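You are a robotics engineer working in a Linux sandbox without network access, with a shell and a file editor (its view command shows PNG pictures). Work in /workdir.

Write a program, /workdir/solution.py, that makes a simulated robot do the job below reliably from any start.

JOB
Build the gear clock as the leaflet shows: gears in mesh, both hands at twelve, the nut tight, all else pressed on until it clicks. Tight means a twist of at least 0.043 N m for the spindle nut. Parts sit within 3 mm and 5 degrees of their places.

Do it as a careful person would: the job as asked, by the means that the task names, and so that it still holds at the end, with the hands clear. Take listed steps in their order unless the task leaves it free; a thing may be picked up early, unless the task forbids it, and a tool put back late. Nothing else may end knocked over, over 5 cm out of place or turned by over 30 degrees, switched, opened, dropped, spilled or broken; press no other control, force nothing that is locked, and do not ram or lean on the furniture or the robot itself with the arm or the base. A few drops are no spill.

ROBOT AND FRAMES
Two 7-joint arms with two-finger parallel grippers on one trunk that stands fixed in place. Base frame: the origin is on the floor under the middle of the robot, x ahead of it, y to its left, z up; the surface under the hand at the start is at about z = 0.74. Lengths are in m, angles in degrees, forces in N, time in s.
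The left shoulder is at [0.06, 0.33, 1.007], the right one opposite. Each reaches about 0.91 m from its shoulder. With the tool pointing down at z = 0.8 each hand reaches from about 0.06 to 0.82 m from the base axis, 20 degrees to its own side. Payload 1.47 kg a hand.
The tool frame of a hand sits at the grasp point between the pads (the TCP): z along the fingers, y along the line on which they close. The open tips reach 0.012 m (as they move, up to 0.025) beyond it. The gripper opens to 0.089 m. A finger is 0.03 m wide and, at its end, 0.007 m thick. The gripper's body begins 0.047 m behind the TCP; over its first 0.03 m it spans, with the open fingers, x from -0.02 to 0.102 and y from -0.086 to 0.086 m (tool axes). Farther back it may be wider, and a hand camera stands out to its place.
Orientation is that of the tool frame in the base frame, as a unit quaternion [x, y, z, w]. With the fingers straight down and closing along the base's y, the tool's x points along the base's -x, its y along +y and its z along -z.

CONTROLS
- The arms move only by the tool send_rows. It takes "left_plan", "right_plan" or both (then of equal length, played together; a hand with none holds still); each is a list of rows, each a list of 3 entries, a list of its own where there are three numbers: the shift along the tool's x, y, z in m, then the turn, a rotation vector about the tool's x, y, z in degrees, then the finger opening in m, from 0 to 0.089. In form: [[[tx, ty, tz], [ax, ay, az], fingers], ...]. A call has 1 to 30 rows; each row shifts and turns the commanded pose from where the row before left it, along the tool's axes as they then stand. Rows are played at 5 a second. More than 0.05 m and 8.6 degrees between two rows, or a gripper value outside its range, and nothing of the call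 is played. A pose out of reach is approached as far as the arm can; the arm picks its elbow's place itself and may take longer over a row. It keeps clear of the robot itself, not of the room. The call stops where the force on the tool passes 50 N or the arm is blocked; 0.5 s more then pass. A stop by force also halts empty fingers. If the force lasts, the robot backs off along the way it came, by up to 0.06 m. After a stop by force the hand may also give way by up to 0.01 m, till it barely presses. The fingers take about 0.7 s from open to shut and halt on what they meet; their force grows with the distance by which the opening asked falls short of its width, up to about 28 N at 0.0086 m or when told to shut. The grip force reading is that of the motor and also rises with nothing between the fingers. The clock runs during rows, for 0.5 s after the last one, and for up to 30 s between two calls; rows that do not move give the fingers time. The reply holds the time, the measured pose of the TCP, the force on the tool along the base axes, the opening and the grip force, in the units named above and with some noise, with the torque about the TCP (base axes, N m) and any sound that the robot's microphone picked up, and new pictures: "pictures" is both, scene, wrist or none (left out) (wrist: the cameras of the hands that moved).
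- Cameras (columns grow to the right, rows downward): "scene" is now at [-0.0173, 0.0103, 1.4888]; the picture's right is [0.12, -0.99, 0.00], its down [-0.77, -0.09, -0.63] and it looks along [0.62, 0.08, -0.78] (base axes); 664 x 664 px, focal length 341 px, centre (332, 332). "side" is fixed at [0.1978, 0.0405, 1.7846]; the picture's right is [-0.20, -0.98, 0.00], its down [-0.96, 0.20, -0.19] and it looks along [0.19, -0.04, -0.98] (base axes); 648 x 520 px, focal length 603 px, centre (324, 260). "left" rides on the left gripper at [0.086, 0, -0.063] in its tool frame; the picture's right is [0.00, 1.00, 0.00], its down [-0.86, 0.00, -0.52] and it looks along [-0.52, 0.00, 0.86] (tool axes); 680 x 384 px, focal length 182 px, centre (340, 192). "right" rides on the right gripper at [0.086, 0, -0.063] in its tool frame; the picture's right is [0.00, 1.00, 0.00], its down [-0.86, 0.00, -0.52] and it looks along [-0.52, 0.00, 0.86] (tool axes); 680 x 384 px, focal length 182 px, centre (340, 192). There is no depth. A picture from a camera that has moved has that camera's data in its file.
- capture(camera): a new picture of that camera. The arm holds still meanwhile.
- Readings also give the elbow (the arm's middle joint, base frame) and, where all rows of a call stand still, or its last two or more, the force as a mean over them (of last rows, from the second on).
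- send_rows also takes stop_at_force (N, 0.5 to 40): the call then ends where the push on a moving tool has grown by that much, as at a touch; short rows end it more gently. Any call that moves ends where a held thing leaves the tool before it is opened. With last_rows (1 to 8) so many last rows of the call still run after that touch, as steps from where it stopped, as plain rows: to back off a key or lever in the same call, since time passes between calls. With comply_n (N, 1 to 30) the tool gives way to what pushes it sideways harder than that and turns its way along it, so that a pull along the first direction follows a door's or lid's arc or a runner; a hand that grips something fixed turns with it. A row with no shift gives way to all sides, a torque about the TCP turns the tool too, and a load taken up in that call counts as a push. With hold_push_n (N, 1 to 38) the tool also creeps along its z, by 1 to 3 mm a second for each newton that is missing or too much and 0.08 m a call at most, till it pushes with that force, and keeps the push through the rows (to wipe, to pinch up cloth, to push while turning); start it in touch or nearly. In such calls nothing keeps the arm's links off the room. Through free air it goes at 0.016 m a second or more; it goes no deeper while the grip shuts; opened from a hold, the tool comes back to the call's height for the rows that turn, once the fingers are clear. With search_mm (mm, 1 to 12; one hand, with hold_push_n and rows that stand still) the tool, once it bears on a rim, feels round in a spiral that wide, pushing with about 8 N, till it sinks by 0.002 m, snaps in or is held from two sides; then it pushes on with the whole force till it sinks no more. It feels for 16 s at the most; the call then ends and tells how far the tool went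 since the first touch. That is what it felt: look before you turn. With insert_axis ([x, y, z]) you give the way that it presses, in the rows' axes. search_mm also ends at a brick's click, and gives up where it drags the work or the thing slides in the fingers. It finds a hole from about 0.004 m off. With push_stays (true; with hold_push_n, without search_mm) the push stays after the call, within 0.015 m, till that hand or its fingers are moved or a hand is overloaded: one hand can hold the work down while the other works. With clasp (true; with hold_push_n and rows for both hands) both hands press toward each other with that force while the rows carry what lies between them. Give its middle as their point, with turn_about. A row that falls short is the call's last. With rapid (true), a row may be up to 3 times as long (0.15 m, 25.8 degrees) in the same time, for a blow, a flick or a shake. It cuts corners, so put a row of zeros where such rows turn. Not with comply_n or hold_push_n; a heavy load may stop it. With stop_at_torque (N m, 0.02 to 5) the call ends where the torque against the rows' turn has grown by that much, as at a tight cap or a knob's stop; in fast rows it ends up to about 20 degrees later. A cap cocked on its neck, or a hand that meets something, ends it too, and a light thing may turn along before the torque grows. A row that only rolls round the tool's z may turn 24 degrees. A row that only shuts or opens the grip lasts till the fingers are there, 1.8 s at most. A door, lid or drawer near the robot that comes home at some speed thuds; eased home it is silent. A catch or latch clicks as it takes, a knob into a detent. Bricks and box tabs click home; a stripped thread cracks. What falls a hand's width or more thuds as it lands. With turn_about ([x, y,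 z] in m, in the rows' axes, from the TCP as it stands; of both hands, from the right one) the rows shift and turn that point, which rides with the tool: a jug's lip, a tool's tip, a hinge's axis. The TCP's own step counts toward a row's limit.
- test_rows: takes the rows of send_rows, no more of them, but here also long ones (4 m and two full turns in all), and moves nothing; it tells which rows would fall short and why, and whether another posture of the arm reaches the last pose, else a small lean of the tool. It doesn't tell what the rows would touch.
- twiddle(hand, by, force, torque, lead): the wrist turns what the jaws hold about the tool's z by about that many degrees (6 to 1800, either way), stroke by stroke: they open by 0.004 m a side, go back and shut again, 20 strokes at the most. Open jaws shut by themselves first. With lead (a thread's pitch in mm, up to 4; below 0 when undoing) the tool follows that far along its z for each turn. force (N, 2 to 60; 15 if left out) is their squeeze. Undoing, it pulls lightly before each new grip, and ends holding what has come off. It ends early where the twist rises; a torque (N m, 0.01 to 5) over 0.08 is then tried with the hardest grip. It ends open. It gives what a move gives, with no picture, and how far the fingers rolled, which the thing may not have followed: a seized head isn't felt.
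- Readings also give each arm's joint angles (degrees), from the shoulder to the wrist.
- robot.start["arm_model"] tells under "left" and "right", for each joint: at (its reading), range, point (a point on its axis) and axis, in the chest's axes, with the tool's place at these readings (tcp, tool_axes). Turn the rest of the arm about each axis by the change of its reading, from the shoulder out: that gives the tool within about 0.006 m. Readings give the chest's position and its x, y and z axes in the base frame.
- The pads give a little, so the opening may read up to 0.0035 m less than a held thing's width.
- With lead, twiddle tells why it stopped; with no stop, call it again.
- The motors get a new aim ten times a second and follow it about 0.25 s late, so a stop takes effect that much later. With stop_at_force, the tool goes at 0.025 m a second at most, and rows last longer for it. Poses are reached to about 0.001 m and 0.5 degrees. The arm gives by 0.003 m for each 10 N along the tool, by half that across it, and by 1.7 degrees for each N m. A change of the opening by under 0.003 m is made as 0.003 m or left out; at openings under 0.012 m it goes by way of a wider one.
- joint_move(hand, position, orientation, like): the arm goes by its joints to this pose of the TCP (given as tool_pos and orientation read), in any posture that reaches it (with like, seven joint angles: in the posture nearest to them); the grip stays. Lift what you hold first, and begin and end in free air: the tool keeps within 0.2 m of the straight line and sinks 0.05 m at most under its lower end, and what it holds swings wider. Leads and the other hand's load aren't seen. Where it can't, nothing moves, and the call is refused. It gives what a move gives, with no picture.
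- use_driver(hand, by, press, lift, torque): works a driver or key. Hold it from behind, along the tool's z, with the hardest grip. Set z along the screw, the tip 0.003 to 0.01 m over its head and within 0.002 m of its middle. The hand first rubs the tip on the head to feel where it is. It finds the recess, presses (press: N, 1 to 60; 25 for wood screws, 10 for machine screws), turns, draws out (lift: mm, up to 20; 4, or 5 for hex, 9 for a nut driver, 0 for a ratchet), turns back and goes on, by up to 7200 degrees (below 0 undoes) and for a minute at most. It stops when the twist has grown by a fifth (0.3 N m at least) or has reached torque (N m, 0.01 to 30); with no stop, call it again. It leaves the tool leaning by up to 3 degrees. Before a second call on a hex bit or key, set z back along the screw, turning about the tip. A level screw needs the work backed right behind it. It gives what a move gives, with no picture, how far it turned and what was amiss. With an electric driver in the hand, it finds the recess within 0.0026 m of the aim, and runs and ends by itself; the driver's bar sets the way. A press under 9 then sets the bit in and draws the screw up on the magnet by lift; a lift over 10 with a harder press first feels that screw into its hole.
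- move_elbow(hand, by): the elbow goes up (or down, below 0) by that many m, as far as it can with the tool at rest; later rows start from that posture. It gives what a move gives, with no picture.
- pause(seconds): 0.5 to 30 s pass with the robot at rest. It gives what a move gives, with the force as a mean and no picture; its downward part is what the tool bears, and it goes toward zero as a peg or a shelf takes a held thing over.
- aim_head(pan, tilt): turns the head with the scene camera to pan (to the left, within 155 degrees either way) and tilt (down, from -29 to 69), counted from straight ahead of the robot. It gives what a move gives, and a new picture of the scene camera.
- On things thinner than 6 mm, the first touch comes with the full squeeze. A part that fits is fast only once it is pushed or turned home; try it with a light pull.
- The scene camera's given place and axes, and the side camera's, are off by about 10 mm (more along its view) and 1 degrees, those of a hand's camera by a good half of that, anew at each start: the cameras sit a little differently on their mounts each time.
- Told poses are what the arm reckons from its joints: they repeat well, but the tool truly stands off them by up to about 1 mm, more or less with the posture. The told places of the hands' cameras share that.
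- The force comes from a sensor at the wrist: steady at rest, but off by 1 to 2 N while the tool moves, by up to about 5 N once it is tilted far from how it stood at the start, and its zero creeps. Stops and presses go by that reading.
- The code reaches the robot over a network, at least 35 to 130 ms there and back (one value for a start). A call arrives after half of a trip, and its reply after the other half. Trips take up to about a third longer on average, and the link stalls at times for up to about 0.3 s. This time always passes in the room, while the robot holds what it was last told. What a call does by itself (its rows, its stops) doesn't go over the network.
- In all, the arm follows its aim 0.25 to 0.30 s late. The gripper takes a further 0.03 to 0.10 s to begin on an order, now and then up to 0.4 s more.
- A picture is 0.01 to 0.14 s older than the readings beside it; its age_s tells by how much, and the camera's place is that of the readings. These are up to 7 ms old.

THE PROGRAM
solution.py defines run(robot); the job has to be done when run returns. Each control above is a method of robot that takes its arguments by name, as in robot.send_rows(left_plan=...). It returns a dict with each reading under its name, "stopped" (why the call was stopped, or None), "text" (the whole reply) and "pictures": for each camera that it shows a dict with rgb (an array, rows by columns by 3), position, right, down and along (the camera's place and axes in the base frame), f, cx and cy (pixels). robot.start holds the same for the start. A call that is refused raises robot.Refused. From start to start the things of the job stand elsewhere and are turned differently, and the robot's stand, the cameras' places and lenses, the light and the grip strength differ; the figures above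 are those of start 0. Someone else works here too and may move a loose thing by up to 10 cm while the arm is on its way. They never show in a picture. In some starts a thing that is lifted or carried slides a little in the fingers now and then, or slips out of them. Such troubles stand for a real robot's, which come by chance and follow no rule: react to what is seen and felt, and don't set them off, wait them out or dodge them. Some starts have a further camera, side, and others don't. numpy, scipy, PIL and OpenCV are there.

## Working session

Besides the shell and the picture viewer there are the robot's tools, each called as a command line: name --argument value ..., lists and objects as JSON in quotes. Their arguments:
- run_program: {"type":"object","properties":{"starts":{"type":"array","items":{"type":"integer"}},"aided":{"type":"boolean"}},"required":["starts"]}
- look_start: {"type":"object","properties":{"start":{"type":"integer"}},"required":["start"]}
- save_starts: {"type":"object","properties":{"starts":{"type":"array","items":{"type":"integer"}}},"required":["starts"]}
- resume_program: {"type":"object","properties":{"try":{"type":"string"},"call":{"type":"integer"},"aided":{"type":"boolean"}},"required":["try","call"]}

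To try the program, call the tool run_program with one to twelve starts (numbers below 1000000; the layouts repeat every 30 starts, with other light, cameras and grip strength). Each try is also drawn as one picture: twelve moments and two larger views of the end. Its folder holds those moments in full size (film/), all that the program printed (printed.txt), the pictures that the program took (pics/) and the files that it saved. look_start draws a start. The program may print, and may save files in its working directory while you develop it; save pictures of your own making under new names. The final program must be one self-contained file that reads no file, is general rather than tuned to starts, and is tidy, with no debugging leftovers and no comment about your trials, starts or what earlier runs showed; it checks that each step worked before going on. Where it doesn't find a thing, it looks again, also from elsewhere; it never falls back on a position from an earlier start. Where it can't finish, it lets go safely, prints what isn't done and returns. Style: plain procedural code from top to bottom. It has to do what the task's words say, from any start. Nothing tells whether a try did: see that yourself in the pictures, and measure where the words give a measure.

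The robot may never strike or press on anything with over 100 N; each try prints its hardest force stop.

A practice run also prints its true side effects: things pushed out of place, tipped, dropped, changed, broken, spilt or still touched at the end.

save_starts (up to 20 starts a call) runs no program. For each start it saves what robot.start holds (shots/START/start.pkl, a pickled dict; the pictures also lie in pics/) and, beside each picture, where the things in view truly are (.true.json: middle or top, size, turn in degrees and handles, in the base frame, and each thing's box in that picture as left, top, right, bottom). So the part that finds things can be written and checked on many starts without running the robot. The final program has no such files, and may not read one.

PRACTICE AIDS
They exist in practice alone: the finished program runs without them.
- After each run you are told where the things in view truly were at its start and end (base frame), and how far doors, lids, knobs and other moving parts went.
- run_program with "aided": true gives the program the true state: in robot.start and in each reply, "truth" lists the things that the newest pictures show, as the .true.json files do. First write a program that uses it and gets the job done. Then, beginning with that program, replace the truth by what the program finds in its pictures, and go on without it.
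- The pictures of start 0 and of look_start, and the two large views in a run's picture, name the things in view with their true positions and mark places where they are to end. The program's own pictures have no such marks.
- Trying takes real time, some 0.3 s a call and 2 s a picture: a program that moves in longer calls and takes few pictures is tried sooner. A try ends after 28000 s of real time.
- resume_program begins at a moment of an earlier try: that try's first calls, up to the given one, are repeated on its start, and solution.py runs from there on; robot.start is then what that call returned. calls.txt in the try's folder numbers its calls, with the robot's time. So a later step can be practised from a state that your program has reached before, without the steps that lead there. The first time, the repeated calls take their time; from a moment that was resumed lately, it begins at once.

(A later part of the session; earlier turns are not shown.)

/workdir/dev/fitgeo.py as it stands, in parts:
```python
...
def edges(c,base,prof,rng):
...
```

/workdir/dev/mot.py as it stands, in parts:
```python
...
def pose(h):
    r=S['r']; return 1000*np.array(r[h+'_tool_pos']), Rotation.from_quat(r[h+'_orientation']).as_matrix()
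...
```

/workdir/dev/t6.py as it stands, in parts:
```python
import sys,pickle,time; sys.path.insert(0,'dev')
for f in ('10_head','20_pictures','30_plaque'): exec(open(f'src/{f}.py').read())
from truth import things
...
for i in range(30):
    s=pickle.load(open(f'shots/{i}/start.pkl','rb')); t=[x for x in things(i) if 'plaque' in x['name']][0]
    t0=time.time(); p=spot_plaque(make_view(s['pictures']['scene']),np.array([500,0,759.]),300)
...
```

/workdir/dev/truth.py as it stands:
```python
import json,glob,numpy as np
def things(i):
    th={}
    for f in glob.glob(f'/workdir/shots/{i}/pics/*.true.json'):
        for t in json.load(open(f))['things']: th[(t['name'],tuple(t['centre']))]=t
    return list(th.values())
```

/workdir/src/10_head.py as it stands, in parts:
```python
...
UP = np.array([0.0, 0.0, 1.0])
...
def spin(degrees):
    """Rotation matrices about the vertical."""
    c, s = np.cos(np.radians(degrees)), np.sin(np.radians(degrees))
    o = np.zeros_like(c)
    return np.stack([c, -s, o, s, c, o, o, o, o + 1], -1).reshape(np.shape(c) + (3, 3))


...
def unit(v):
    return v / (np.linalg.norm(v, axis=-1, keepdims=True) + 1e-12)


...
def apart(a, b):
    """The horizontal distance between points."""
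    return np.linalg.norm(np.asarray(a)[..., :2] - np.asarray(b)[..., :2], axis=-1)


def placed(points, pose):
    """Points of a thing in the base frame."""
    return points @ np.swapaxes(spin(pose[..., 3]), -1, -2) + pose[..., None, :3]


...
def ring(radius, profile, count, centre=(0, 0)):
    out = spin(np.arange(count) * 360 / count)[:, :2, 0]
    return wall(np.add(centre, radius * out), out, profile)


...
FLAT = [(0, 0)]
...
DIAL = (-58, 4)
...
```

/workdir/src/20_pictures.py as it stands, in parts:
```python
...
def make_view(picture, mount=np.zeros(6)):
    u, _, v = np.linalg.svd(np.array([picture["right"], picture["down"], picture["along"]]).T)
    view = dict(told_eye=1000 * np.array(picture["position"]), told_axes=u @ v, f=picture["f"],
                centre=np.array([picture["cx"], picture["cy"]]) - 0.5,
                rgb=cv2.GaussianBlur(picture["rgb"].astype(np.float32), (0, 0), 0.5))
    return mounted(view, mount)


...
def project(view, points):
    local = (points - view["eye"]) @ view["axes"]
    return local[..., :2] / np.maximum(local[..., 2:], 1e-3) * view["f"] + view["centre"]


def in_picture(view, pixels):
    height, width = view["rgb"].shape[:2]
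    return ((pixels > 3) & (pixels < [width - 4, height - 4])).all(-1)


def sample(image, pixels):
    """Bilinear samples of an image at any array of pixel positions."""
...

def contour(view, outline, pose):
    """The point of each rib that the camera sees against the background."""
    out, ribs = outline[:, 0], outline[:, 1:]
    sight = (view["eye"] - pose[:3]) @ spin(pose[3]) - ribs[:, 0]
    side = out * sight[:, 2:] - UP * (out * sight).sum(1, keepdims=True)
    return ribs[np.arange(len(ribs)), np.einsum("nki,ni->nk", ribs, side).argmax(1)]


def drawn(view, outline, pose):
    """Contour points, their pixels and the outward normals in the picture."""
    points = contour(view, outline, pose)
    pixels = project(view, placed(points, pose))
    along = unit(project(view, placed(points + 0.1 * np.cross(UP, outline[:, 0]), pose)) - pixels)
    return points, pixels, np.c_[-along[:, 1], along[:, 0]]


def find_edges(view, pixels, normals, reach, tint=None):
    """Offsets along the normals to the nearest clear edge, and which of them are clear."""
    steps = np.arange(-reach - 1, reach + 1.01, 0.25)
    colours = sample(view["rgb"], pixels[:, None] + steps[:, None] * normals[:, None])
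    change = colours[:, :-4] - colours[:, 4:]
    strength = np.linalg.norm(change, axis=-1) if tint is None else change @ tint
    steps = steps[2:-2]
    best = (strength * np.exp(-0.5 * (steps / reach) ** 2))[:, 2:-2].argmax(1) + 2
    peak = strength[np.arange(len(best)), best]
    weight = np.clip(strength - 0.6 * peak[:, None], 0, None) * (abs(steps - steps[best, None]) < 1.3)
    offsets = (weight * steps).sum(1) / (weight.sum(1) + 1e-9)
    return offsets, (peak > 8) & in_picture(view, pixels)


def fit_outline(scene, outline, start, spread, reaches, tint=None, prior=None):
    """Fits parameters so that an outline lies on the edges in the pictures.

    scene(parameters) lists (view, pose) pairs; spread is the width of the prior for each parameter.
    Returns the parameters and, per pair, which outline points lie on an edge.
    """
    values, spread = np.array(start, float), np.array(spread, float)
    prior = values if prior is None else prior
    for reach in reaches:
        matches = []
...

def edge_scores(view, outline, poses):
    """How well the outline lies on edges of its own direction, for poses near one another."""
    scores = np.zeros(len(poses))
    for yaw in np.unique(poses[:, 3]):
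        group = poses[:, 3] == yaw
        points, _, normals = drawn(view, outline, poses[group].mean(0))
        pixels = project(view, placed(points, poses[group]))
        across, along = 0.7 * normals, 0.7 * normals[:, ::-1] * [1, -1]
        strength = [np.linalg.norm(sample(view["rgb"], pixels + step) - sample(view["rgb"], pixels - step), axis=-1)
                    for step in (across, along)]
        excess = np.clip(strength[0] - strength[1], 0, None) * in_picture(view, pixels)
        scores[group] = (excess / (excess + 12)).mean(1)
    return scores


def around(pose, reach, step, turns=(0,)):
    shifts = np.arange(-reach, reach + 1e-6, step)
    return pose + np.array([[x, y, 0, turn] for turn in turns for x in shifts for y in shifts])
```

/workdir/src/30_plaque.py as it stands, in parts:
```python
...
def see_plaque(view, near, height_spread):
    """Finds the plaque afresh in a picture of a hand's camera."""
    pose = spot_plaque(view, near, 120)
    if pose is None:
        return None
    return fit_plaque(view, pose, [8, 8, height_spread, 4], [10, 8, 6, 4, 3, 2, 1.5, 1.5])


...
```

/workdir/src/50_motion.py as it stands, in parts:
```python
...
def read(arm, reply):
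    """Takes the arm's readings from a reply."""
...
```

run_program --starts '[24,11]'

```text
start 24: the program ran to its end; ended at 79 s after 55 calls; force stops 0; side effects: none; picture: runs/011_start24/film.png
truly, at the start (base frame, m): clock plaque middle [0.617, 0.102, 0.764], turned -90.0 degrees; brass gear middle [0.507, 0.321, 0.752], turned 27.0 degrees; silver gear middle [0.498, 0.4, 0.752], turned -8.0 degrees; copper gear middle [0.579, 0.409, 0.752], turned 13.0 degrees; black gear middle [0.589, 0.328, 0.752], turned -15.0 degrees; red axle cap middle [0.476, 0.468, 0.752], turned -85.0 degrees; red axle cap middle [0.522, 0.473, 0.752], turned -85.0 degrees; red axle cap middle [0.567, 0.477, 0.752], turned -85.0 degrees; red axle cap middle [0.613, 0.481, 0.752], turned -85.0 degrees; hour pearl middle [0.507, -0.089, 0.753], turned -94.0 degrees; hour pearl middle [0.504, -0.141, 0.753], turned -94.0 degrees; hour pearl middle [0.5, -0.193, 0.753], turned -94.0 degrees; hour pearl middle [0.497, -0.245, 0.753], turned -94.0 degrees; cream rose stud middle [0.557, -0.146, 0.756], turned -94.0 degrees; pink rose stud middle [0.549, -0.262, 0.756], turned -94.0 degrees; brown rose stud middle [0.561, -0.088, 0.756], turned -94.0 degrees
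truly, at the end (base frame, m): clock plaque middle [0.617, 0.102, 0.764], turned -90.0 degrees; brass gear middle [0.507, 0.321, 0.752], turned 27.0 degrees; silver gear middle [0.498, 0.4, 0.752], turned -8.0 degrees; copper gear middle [0.579, 0.409, 0.752], turned 13.0 degrees; black gear middle [0.589, 0.328, 0.752], turned -15.0 degrees; red axle cap middle [0.476, 0.468, 0.752], turned -85.0 degrees; red axle cap middle [0.522, 0.473, 0.752], turned -85.0 degrees; red axle cap middle [0.567, 0.477, 0.752], turned -85.0 degrees; red axle cap middle [0.613, 0.481, 0.752], turned -85.0 degrees; hour pearl middle [0.507, -0.089, 0.753], turned -94.0 degrees; hour pearl middle [0.504, -0.141, 0.753], turned -94.0 degrees; hour pearl middle [0.5, -0.193, 0.753], turned -94.0 degrees; hour pearl middle [0.497, -0.245, 0.753], turned -94.0 degrees; cream rose stud middle [0.557, -0.146, 0.756], turned -94.0 degrees; pink rose stud middle [0.549, -0.262, 0.756], turned -94.0 degrees; brown rose stud middle [0.561, -0.088, 0.756], turned -94.0 degrees

start 11: the program ran to its end; ended at 77 s after 56 calls; force stops 0; side effects: none; picture: runs/011_start11/film.png
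truly, at the start (base frame, m): clock plaque middle [0.59, 0.063, 0.764], turned 163.0 degrees; brass gear middle [0.503, 0.268, 0.752], turned 30.0 degrees; silver gear middle [0.49, 0.347, 0.752], turned -5.0 degrees; copper gear middle [0.571, 0.36, 0.752], turned 16.0 degrees; black gear middle [0.584, 0.28, 0.752], turned -12.0 degrees; red axle cap middle [0.464, 0.414, 0.752], turned -82.0 degrees; red axle cap middle [0.51, 0.42, 0.752], turned -82.0 degrees; red axle cap middle [0.555, 0.427, 0.752], turned -82.0 degrees; red axle cap middle [0.601, 0.433, 0.752], turned -82.0 degrees; hour pearl middle [0.472, -0.17, 0.753], turned -76.0 degrees; hour pearl middle [0.484, -0.221, 0.753], turned -76.0 degrees; hour pearl middle [0.496, -0.271, 0.753], turned -76.0 degrees; hour pearl middle [0.509, -0.322, 0.753], turned -76.0 degrees; cream rose stud middle [0.537, -0.21, 0.756], turned -76.0 degrees; pink rose stud middle [0.564, -0.323, 0.756], turned -76.0 degrees; brown rose stud middle [0.523, -0.153, 0.756], turned -76.0 degrees
truly, at the end (base frame, m): clock plaque middle [0.59, 0.063, 0.764], turned 163.0 degrees; brass gear middle [0.503, 0.268, 0.752], turned 30.0 degrees; silver gear middle [0.49, 0.347, 0.752], turned -5.0 degrees; copper gear middle [0.571, 0.36, 0.752], turned 16.0 degrees; black gear middle [0.584, 0.28, 0.752], turned -12.0 degrees; red axle cap middle [0.464, 0.414, 0.752], turned -82.0 degrees; red axle cap middle [0.51, 0.42, 0.752], turned -82.0 degrees; red axle cap middle [0.555, 0.427, 0.752], turned -82.0 degrees; red axle cap middle [0.601, 0.433, 0.752], turned -82.0 degrees; hour pearl middle [0.472, -0.17, 0.753], turned -76.0 degrees; hour pearl middle [0.484, -0.221, 0.753], turned -76.0 degrees; hour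 pearl middle [0.496, -0.271, 0.753], turned -76.0 degrees; hour pearl middle [0.509, -0.322, 0.753], turned -76.0 degrees; cream rose stud middle [0.537, -0.21, 0.756], turned -76.0 degrees; pink rose stud middle [0.564, -0.323, 0.756], turned -76.0 degrees; brown rose stud middle [0.523, -0.153, 0.756], turned -76.0 degrees
```

```bash
cd /workdir; cat runs/011_start24/log.txt | cut -c1-250; grep -E "mount|touch|short|!!|unw" runs/012_start11/log.txt
```

```text
unwound [300.2 300.4 980.1] [8.8, -48.7, -1.5, 153.6, -1.0, 74.9, -131.8]
   !! None stopped in row 7 (right hand): the arm was blocked; the commanded pose is now the measured one
   go short right [ 300. -300.  980.] [ 315.9 -280.3  984.4] [0.29 0.14 4.83] [30.2, -46.1, -15.3, 150.4, -11.2, 74.6, -122.5]
   !! None stopped in row 2 (right hand): the arm was blocked; the commanded pose is now the measured one
   go short right [ 300. -300.  980.] [ 309.6 -287.8  982.8] [0.15 0.07 2.8 ] [25.3, -47.1, -12.3, 151.6, -9.3, 74.9, -123.5]
unwound [ 300.  -300.2  980.2] [8.6, -48.7, -1.2, 153.6, -0.9, 75.1, -132.0]
spot 1.54 [596. 112. 759. 268.]
[596.8 113.2 910. ] [18.1, 23.5, 4.6, 95.6, -2.1, 60.7, -141.6]
spot 1.49 [620.  96. 759. 268.]
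  plaque [616.52  97.16 763.39 269.56] 101 85 208
[596.8 113.2 910.1] [24.1, 23.5, -2.5, 95.4, 1.1, 60.9, -88.4]
spot 1.49 [620. 100. 759. 268.]
  plaque [619.53  99.04 763.54 269.38] 97 88 205
[596.9 113.1 909.9] [30.0, 23.8, -9.5, 95.4, 4.5, 61.0, -35.5]
spot 1.47 [620. 104. 759. 272.]
  plaque [620.17 102.67 762.85 269.39] 111 95 203
[596.4 113.5 834.2] [29.2, 29.2, -8.4, 100.3, 5.4, 50.8, -36.2]
spot 1.4 [620. 104. 759. 272.]
  plaque [619.66 102.09 763.29 269.32] 91 78 145
[597.2 112.9 834.9] [21.8, 29.1, 0.2, 100.1, 0.0, 50.7, -87.7]
spot 1.43 [620. 104. 759. 268.]
  plaque [618.77  99.07 763.89 269.34] 96 86 159
[597.2 112.7 835.3] [12.5, 29.5, 11.0, 100.0, -6.9, 51.0, -138.4]
spot 1.46 [616. 100. 759. 268.]
  plaque [615.6   98.12 764.21 269.54] 92 62 165
mount [616.37 101.35 759.   269.44   2.78  -0.9    4.46   0.11   0.2    0.08] [616.48 101.2  759.   269.34   1.24  -0.99   4.2    0.06   0.52   0.41] [418 405 403 356 380 375]
touch True [554.7 205.4 782.9] 757.8 [ 1.02  0.47 -0.  ]
RESULT left [np.float64(616.4830447510413), np.float64(101.19777823797835), np.float64(759.0000204347762), np.float64(269.3375007952309)] [np.float64(1.237266328218362), np.float64(-0.990728900235143), np.float64(4.197380907536224), np.float64(0.0627
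[596.  383.5 898.6] [-4.8, 16.7, -1.0, 107.3, 0.6, 55.8, -140.6]
[556.6 332.8 833.6] [-2.0, 15.4, 1.7, 121.1, -0.2, 43.5, -139.5]
[655.6 413.6 832.7] [-7.4, 33.2, -0.9, 93.8, 0.9, 52.8, -140.7]
[553.   77.6 910.3] [29.0, 37.2, 15.5, 75.3, -10.3, 68.6, -119.7]
spot 1.46 [620.  96. 759. 272.]
  plaque [617.31  96.89 764.75 270.19] 106 88 217
[553.8  77.7 910.1] [34.9, 36.7, 6.8, 75.0, -4.5, 68.4, -68.1]
spot 1.5 [616.  96. 759. 272.]
  plaque [613.1   99.36 764.62 270.33] 113 88 228
[553.2  77.6 910.2] [40.9, 36.7, -1.9, 74.9, 1.2, 68.5, -16.0]
spot 1.36 [612. 100. 759. 268.]
  plaque [612.55 103.66 764.07 270.27] 85 85 180
[553.1  77.4 834.3] [40.6, 40.9, -1.4, 80.6, 1.0, 58.6, -16.1]
spot 1.23 [612. 100. 759. 272.]
  plaque [612.59 104.28 764.95 270.24] 63 82 155
[553.2  77.8 834.6] [34.1, 41.0, 7.5, 80.8, -6.0, 58.4, -67.2]
spot 1.31 [616.  96. 759. 272.]
  plaque [612.28  99.38 765.11 270.36] 103 81 176
[553.6  77.5 835.3] [26.2, 42.0, 18.5, 80.8, -14.4, 59.1, -117.5]
spot 1.37 [620. 100. 759. 272.]
  plaque [616.17  96.9  765.07 270.16] 95 86 177
mount [617.08 102.04 759.   270.38   5.09  -3.23   4.43   0.15  -0.03  -0.15] [616.82 102.68 759.   270.91   5.16  -3.22   4.07   0.15   0.02  -0.66] [418 436 348 277 390 399]
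touch True [560.   48.  782.1] 757.0 [ 0.31  0.23 -0.  ]
RESULT right [np.float64(616.823176544444), np.float64(102.68291731171746), np.float64(759.0000246821094), np.float64(270.91154464219966)] [np.float64(5.1585624728287405), np.float64(-3.2221539199201024), np.float64(4.071048986920378), np.float64(0.1
[ 595.6 -158.   898.8] [2.0, 22.1, 18.1, 100.7, -7.8, 58.4, -134.9]
[ 556.  -107.4  834. ] [6.0, 24.3, 19.9, 109.7, -11.1, 47.6, -132.4]
[ 656.2 -187.8  833.9] [1.6, 36.3, 15.0, 89.9, -10.9, 55.2, -133.3]grep: runs/012_start11/log.txt: No such file or directory
```

```bash
cd /workdir; grep -E "mount|touch|short|!!|unw" runs/011_start11/log.txt | cut -c1-200; ls runs/011_start24/pics | grep png | tr '\n' ' '; python3 -c "
import cv2,numpy as np,glob
ims=[]
for r in ('011_start24','011_start11'):
  for h in ('left','right'):
    f=sorted(glob.glob(f'runs/{r}/pics/*_{h}.png'))[-3:]
    ims.append(np.hstack([cv2.imread(x) for x in f]))
cv2.imwrite('dev/a.png',np.vstack(ims))"
```

```text
unwound [300.  299.8 979.7] [8.4, -48.5, -1.0, 153.5, -0.7, 75.1, -132.3]
   !! None stopped in row 5 (right hand): the arm was blocked (forearm on something outside); the commanded pose is now the measured one
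   go short right [ 300. -300.  980.] [ 436.5 -236.1  990.5] [-0.38  1.98 24.01] [-93.6, 38.5, 122.0, 128.8, -34.9, 76.3, -120.0]
   !! None stopped in row 2 (right hand): the arm was blocked (forearm on something outside); the commanded pose is now the measured one
   go short right [ 300. -300.  980.] [ 423.8 -240.1  990.2] [-0.52  2.28 22.28] [-99.1, 38.1, 126.4, 131.5, -33.2, 75.4, -119.3]
   !! None stopped in row 2 (right hand): the arm was blocked (forearm on something outside); the commanded pose is now the measured one
   go short right [ 300. -300.  980.] [ 411.3 -244.8  989.3] [-0.81  2.5  20.3 ] [-103.8, 38.5, 130.2, 134.0, -32.0, 75.2, -118.0]
unwound [ 299.9 -300.4  979.4] [8.5, -48.5, -1.2, 153.5, -0.7, 75.1, -132.1]
mount [589.71  61.96 759.   162.16  -0.06   4.43  -6.68  -0.08   0.02   0.01] [589.53  61.74 759.   162.    -0.07   3.67  -6.59  -0.23   0.01   0.16] [397 387 380 342 385 349]
touch True [555.4 130.9 782.6] 757.5 [-0.7  -2.69 -0.  ]
mount [589.69  62.79 759.   162.39   5.83  -4.03   4.68  -0.22  -0.11  -0.13] [589.54  63.09 759.   162.49   6.94  -5.63   4.5   -0.62  -0.34  -0.38] [390 414 415 392 386 358]
touch True [518.5  18.6 782.6] 757.5 [ 0.67 -0.   -0.  ]
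000_left.png 000_right.png 000_scene.png 000_side.png 011_scene.png 013_left.png 016_left.png 018_left.png 020_left.png 023_left.png 025_left.png 033_left.png 035_left.png 038_left.png 042_right.png 044_right.png 046_right.png 049_right.png 051_right.png 054_right.png 061_right.png 063_right.png 066_right.png 
```

View /workdir/dev/a.png

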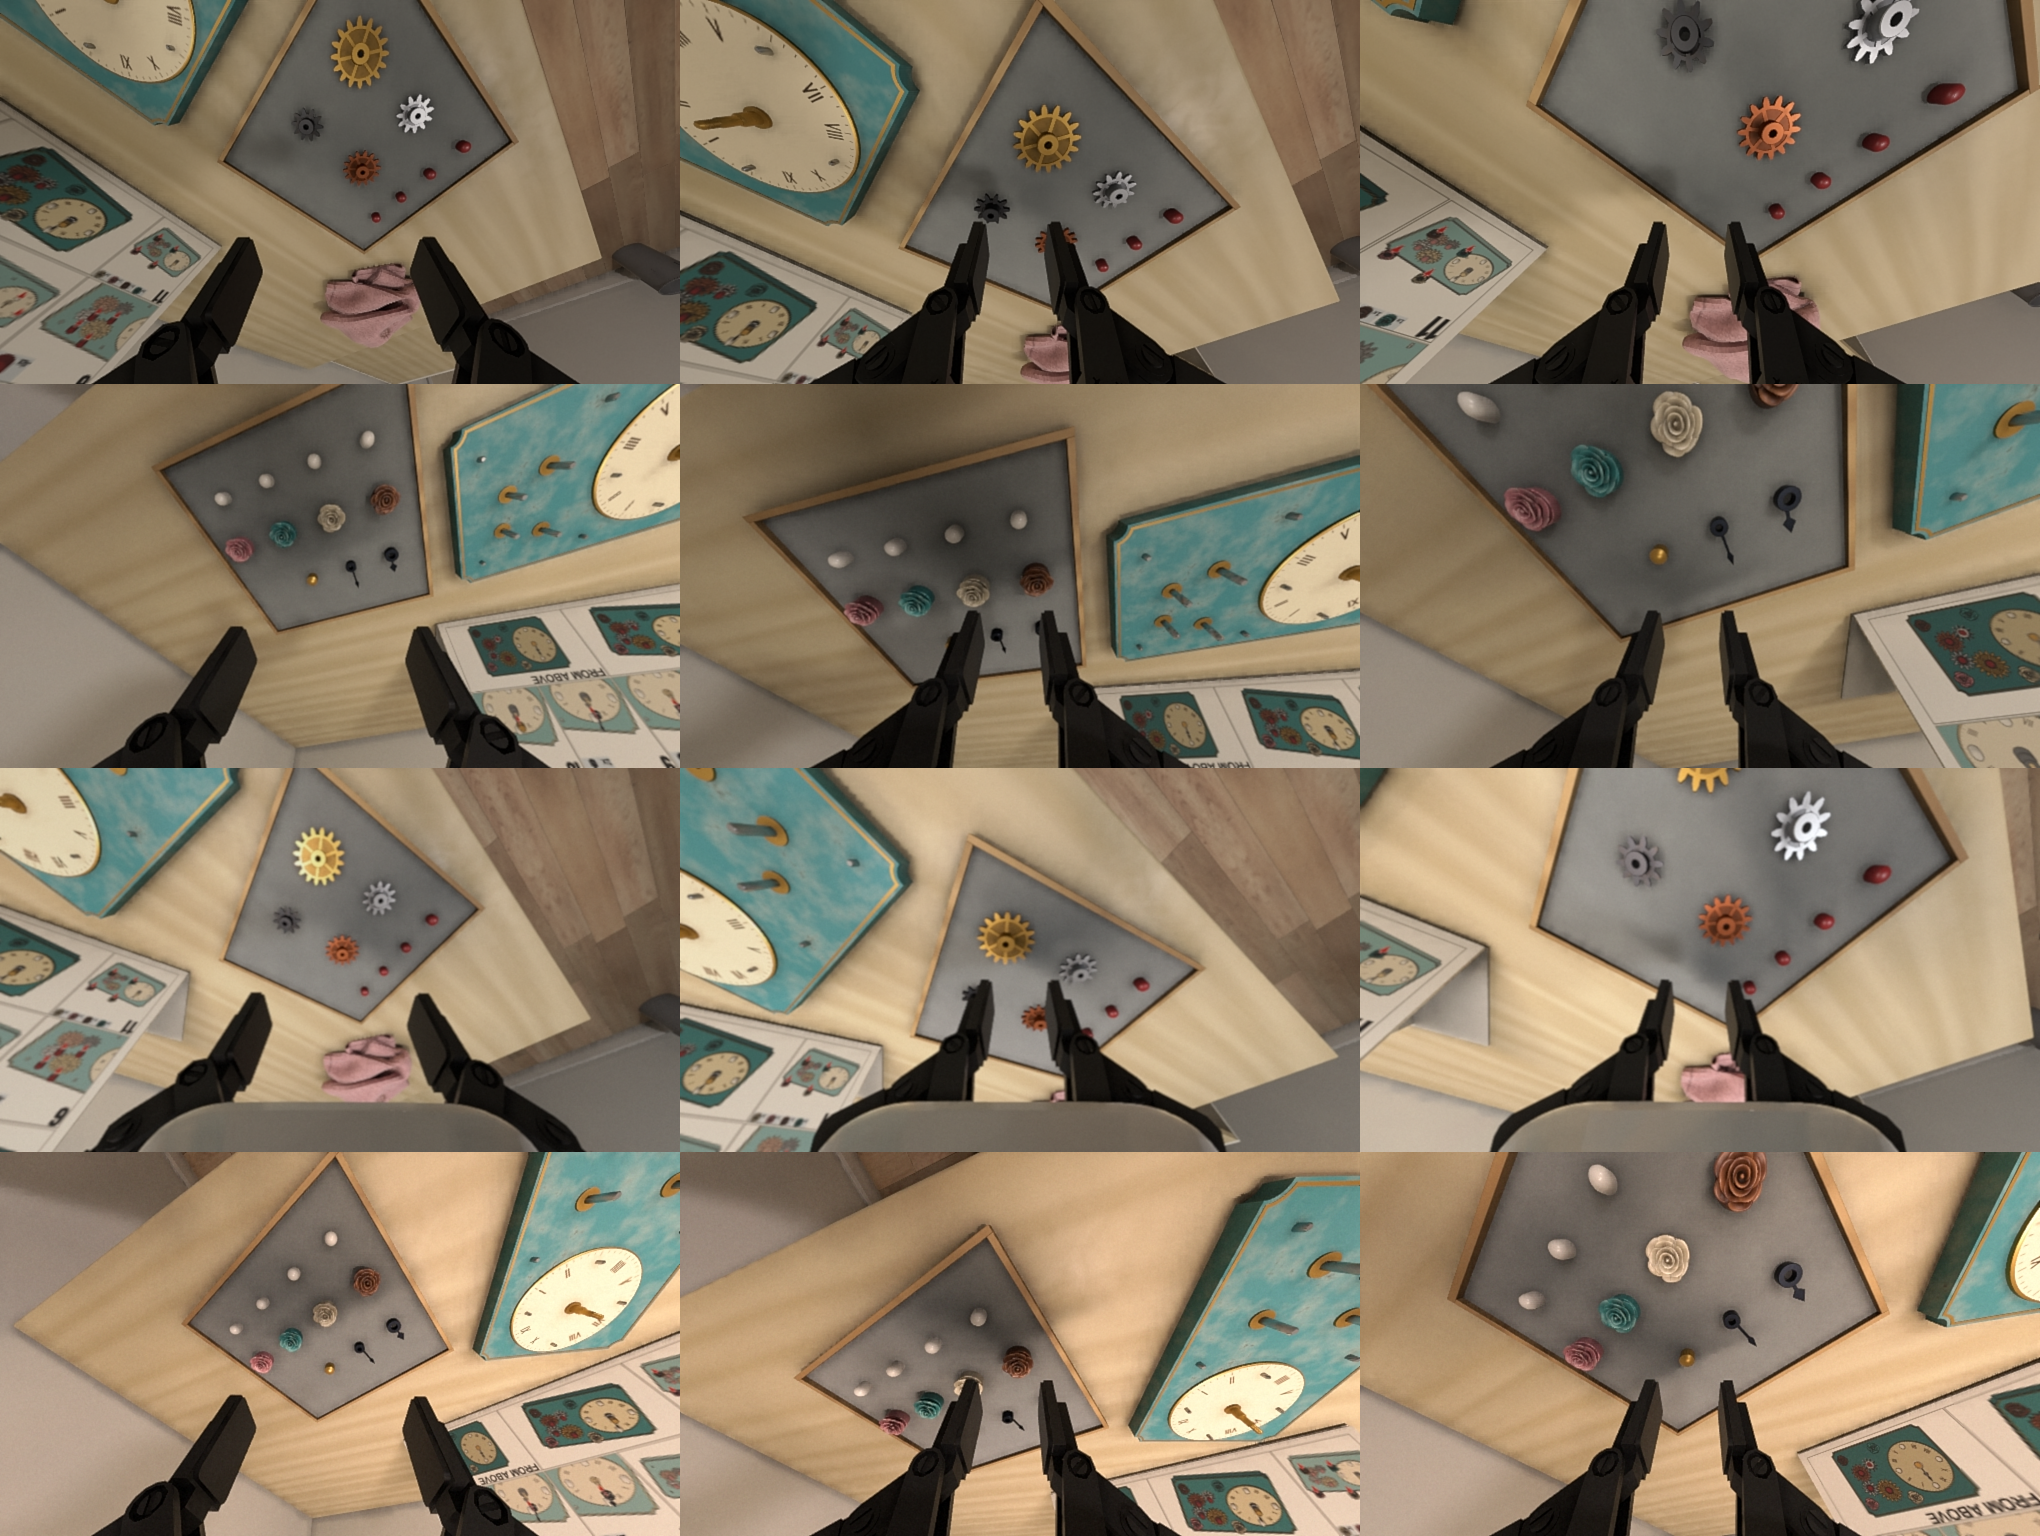

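View /workdir/runs/011_start24/film.png

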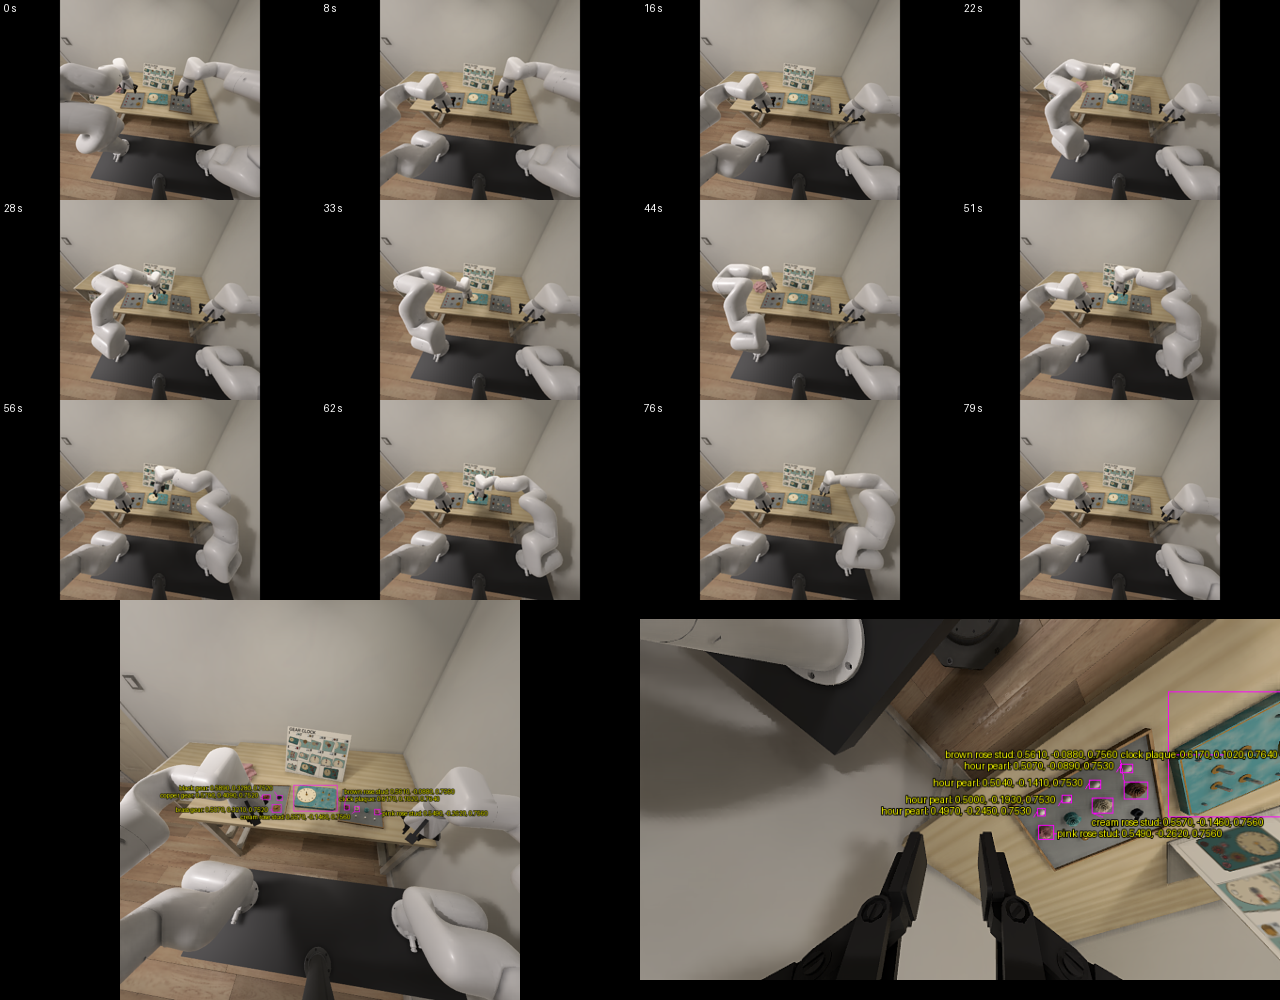

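```bash
cd /workdir; python3 - <<'EOF'
s=open('src/20_pictures.py').read()
a=s.index('def contour('); b=s.index('def find_edges')
s=s[:a]+'''def drawn(view, outline, poses):
    """Of each rib the point that the camera sees against the background, its pixel and the normal there."""
    out, ribs = outline[:, 0], outline[:, 1:]
    eye = (view["eye"] - poses[..., :3])[..., None, :] @ spin(poses[..., 3])
    sight = eye - ribs[:, 0]
    outward = (ribs * out[:, None]).sum(-1) * sight[..., 2:] - ribs[..., 2] * (out * sight).sum(-1, keepdims=True)
    points = ribs[np.arange(len(ribs)), outward.argmax(-1)]
    pixels = project(view, placed(points, poses))
    along = unit(project(view, placed(points + 0.1 * np.cross(UP, out), poses)) - pixels)
    return points, pixels, along[..., ::-1] * [-1, 1]


'''+s[b:]
a=s.index('def edge_scores('); b=s.index('def around')
s=s[:a]+'''def edge_field(rgb):
    """Per pixel, the edge's direction as a doubled angle, with a length that nears 1 for strong edges."""
    gx, gy = cv2.Scharr(rgb, -1, 1, 0) / 23, cv2.Scharr(rgb, -1, 0, 1) / 23
    field = np.stack([(gx * gx - gy * gy).sum(-1), 2 * (gx * gy).sum(-1)], -1)
    strength = np.sqrt(np.linalg.norm(field, axis=-1, keepdims=True))
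    return (unit(field) * strength / (strength + 12)).astype(np.float32)


def edge_scores(view, outline, poses, blur=0.3):
    """For each pose, how well the outline lies on edges of its own direction."""
    field = cv2.GaussianBlur(view["edges"], (0, 0), blur)
    _, pixels, normals = drawn(view, outline, poses)
    x, y = normals[..., 0], normals[..., 1]
    found = sample(field, pixels)
    return ((found[..., 0] * (x * x - y * y) + found[..., 1] * 2 * x * y) * in_picture(view, pixels)).mean(-1)


'''+s[b:]
s=s.replace('''    view = dict(told_eye=1000 * np.array(picture["position"]), told_axes=u @ v, f=picture["f"],
                centre=np.array([picture["cx"], picture["cy"]]) - 0.5,
                rgb=cv2.GaussianBlur(picture["rgb"].astype(np.float32), (0, 0), 0.5))
''','''    rgb = cv2.GaussianBlur(picture["rgb"].astype(np.float32), (0, 0), 0.5)
    view = dict(told_eye=1000 * np.array(picture["position"]), told_axes=u @ v, f=picture["f"],
                centre=np.array([picture["cx"], picture["cy"]]) - 0.5, rgb=rgb, edges=edge_field(rgb))
''')
open('src/20_pictures.py','w').write(s)
EOF
cat > dev/data.py <<'EOF'
import json,glob,pickle,cv2,numpy as np,sys
sys.path.insert(0,'/workdir/dev')
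from truth import things
def load(f):
    p=json.load(open(f[:-4]+'.json')); p['rgb']=cv2.imread(f)[:,:,::-1].copy(); return p
def yaw(t): return [v for k,v in t.items() if 'turn' in k or 'yaw' in k][0]
def sp(d): c,s=np.cos(np.radians(d)),np.sin(np.radians(d)); return np.array([[c,-s],[s,c]])
def layout(i):
    """list of (kind, x, y, yaw) and the plaque"""
    T=things(i%30); out=[]
    for t in T:
        n=t['name']; c=1000*np.array(t['centre'][:2])
        if 'plaque' in n: pl=np.r_[c,759,yaw(t)]; continue
        k='cap' if 'cap' in n else 'pearl' if 'pearl' in n else n.split()[0]
        out.append((k,*c,yaw(t)))
    cr=[o for o in out if o[0]=='cream']
    if cr:
        c=np.array(cr[0][1:3]); R=sp(cr[0][3]+97)
        for k,p in (('teal',(406.5,-253.7)),('hour',(485.6,-150.55)),('minute',(479.2,-202.2)),('nut',(475.2,-256.1))):
            out.append((k,*(c+R@(np.array(p)-(413.4,-196.2))),cr[0][3]+90))
    return out,pl
EOF
cat > dev/t7.py <<'EOF'
import sys,pickle,time; sys.path.insert(0,'dev')
for f in ('10_head','20_pictures','30_plaque'): exec(open(f'src/{f}.py').read())
from data import *
np.set_printoptions(suppress=True, linewidth=220, precision=2)
def log(*a): pass
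W=dict(brass=(16,13),silver=(16,13),copper=(16,13),black=(16,13),cap=(12.9,12),pearl=(12,13.3),hour=(16.9,8.5),minute=(14,8.5),nut=(13.8,10.5),cream=(29,21),teal=(29,21),pink=(29,21),brown=(29,21))
C={k:[] for k in list(W)+['tray','wood']}
def tone(c): l=np.log(c+5); return np.array([l[0]-l[1],l[2]-l[1],l[1]])
for i in range(30):
    s=pickle.load(open(f'shots/{i}/start.pkl','rb')); parts,pl=layout(i)
    for h in ('left','right'):
        v=make_view(s['pictures'][h])
        p=see_plaque(v,pl[:3],8)
        if p is None or apart(p,pl)>25: continue
        # shift camera so plaque is at truth
        v['eye']=v['eye']+pl[:3]-p[:3]
        px=project(v,placed(ring(30,FLAT,60,DIAL)[:,1],pl)); ok=in_picture(v,px)
        if ok.sum()<20: continue
        col=sample(v['rgb'],px[ok]); white=np.median(col[col.sum(1)>0.6*col.sum(1).max()],0)
        for k,x,y,a in parts:
            w,hh=W[k]; pose=np.array([x,y,746,0.]); px=project(v,pose[:3])
            if not(20<px[0]<660 and 20<px[1]<215) or apart(pose,v['eye'])>260: continue
            o=ring(min(w/2,13.1),[(0,0),(0,hh*.8)],32); ps=around(pose,5,1); pose=ps[edge_scores(v,o,ps).argmax()]
            pts=np.concatenate([ring(r*w/2,[(0,0.7*hh)],12)[:,1] for r in (0.3,0.5,0.7)])
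            C[k].append(tone(np.median(sample(v['rgb'],project(v,placed(pts,pose))),0))-tone(white))
            if k in('pearl','cap'): C['tray'].append(tone(np.median(sample(v['rgb'],project(v,placed(ring(18,FLAT,20)[:,1],pose))),0))-tone(white))
for k,c in C.items():
    if c: print(k,len(c),np.median(c,0),np.percentile(c,3,0),np.percentile(c,97,0))
EOF
python3 dev/t7.py
```

```text
brass 30 [ 0.14 -0.42 -0.23] [ 0.   -0.54 -0.47] [ 0.23 -0.31 -0.01]
silver 28 [-0.06  0.16 -0.25] [-0.08  0.07 -0.37] [0.01 0.18 0.02]
copper 23 [ 0.46 -0.25 -0.88] [ 0.44 -0.28 -1.  ] [ 0.51 -0.22 -0.73]
black 27 [-0.05  0.17 -1.2 ] [-0.07  0.09 -1.47] [ 0.03  0.19 -0.88]
cap 76 [ 0.66  0.16 -1.15] [ 0.54  0.08 -1.33] [ 0.78  0.19 -1.  ]
pearl 104 [-0.    0.09 -0.19] [-0.05 -0.06 -0.37] [ 0.07  0.13 -0.01]
hour 21 [-0.09  0.22 -1.56] [-0.13  0.08 -2.04] [ 0.02  0.27 -1.29]
minute 21 [-0.08  0.2  -1.64] [-0.12  0.06 -2.09] [ 0.02  0.27 -1.38]
nut 20 [ 0.16 -0.38 -0.55] [ 0.12 -0.56 -0.99] [ 0.21 -0.31 -0.43]
cream 30 [ 0.04 -0.02 -0.48] [ 0.01 -0.16 -0.7 ] [ 0.11  0.01 -0.28]
teal 28 [-0.49  0.11 -0.76] [-0.55  0.02 -1.  ] [-0.41  0.14 -0.62]
pink 23 [ 0.35  0.16 -0.87] [ 0.31  0.05 -1.12] [ 0.43  0.19 -0.7 ]
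brown 30 [ 0.36 -0.14 -1.44] [ 0.3  -0.24 -1.68] [ 0.44 -0.09 -1.24]
tray 180 [-0.06  0.12 -0.64] [-0.09 -0.03 -0.89] [ 0.03  0.14 -0.43]
```

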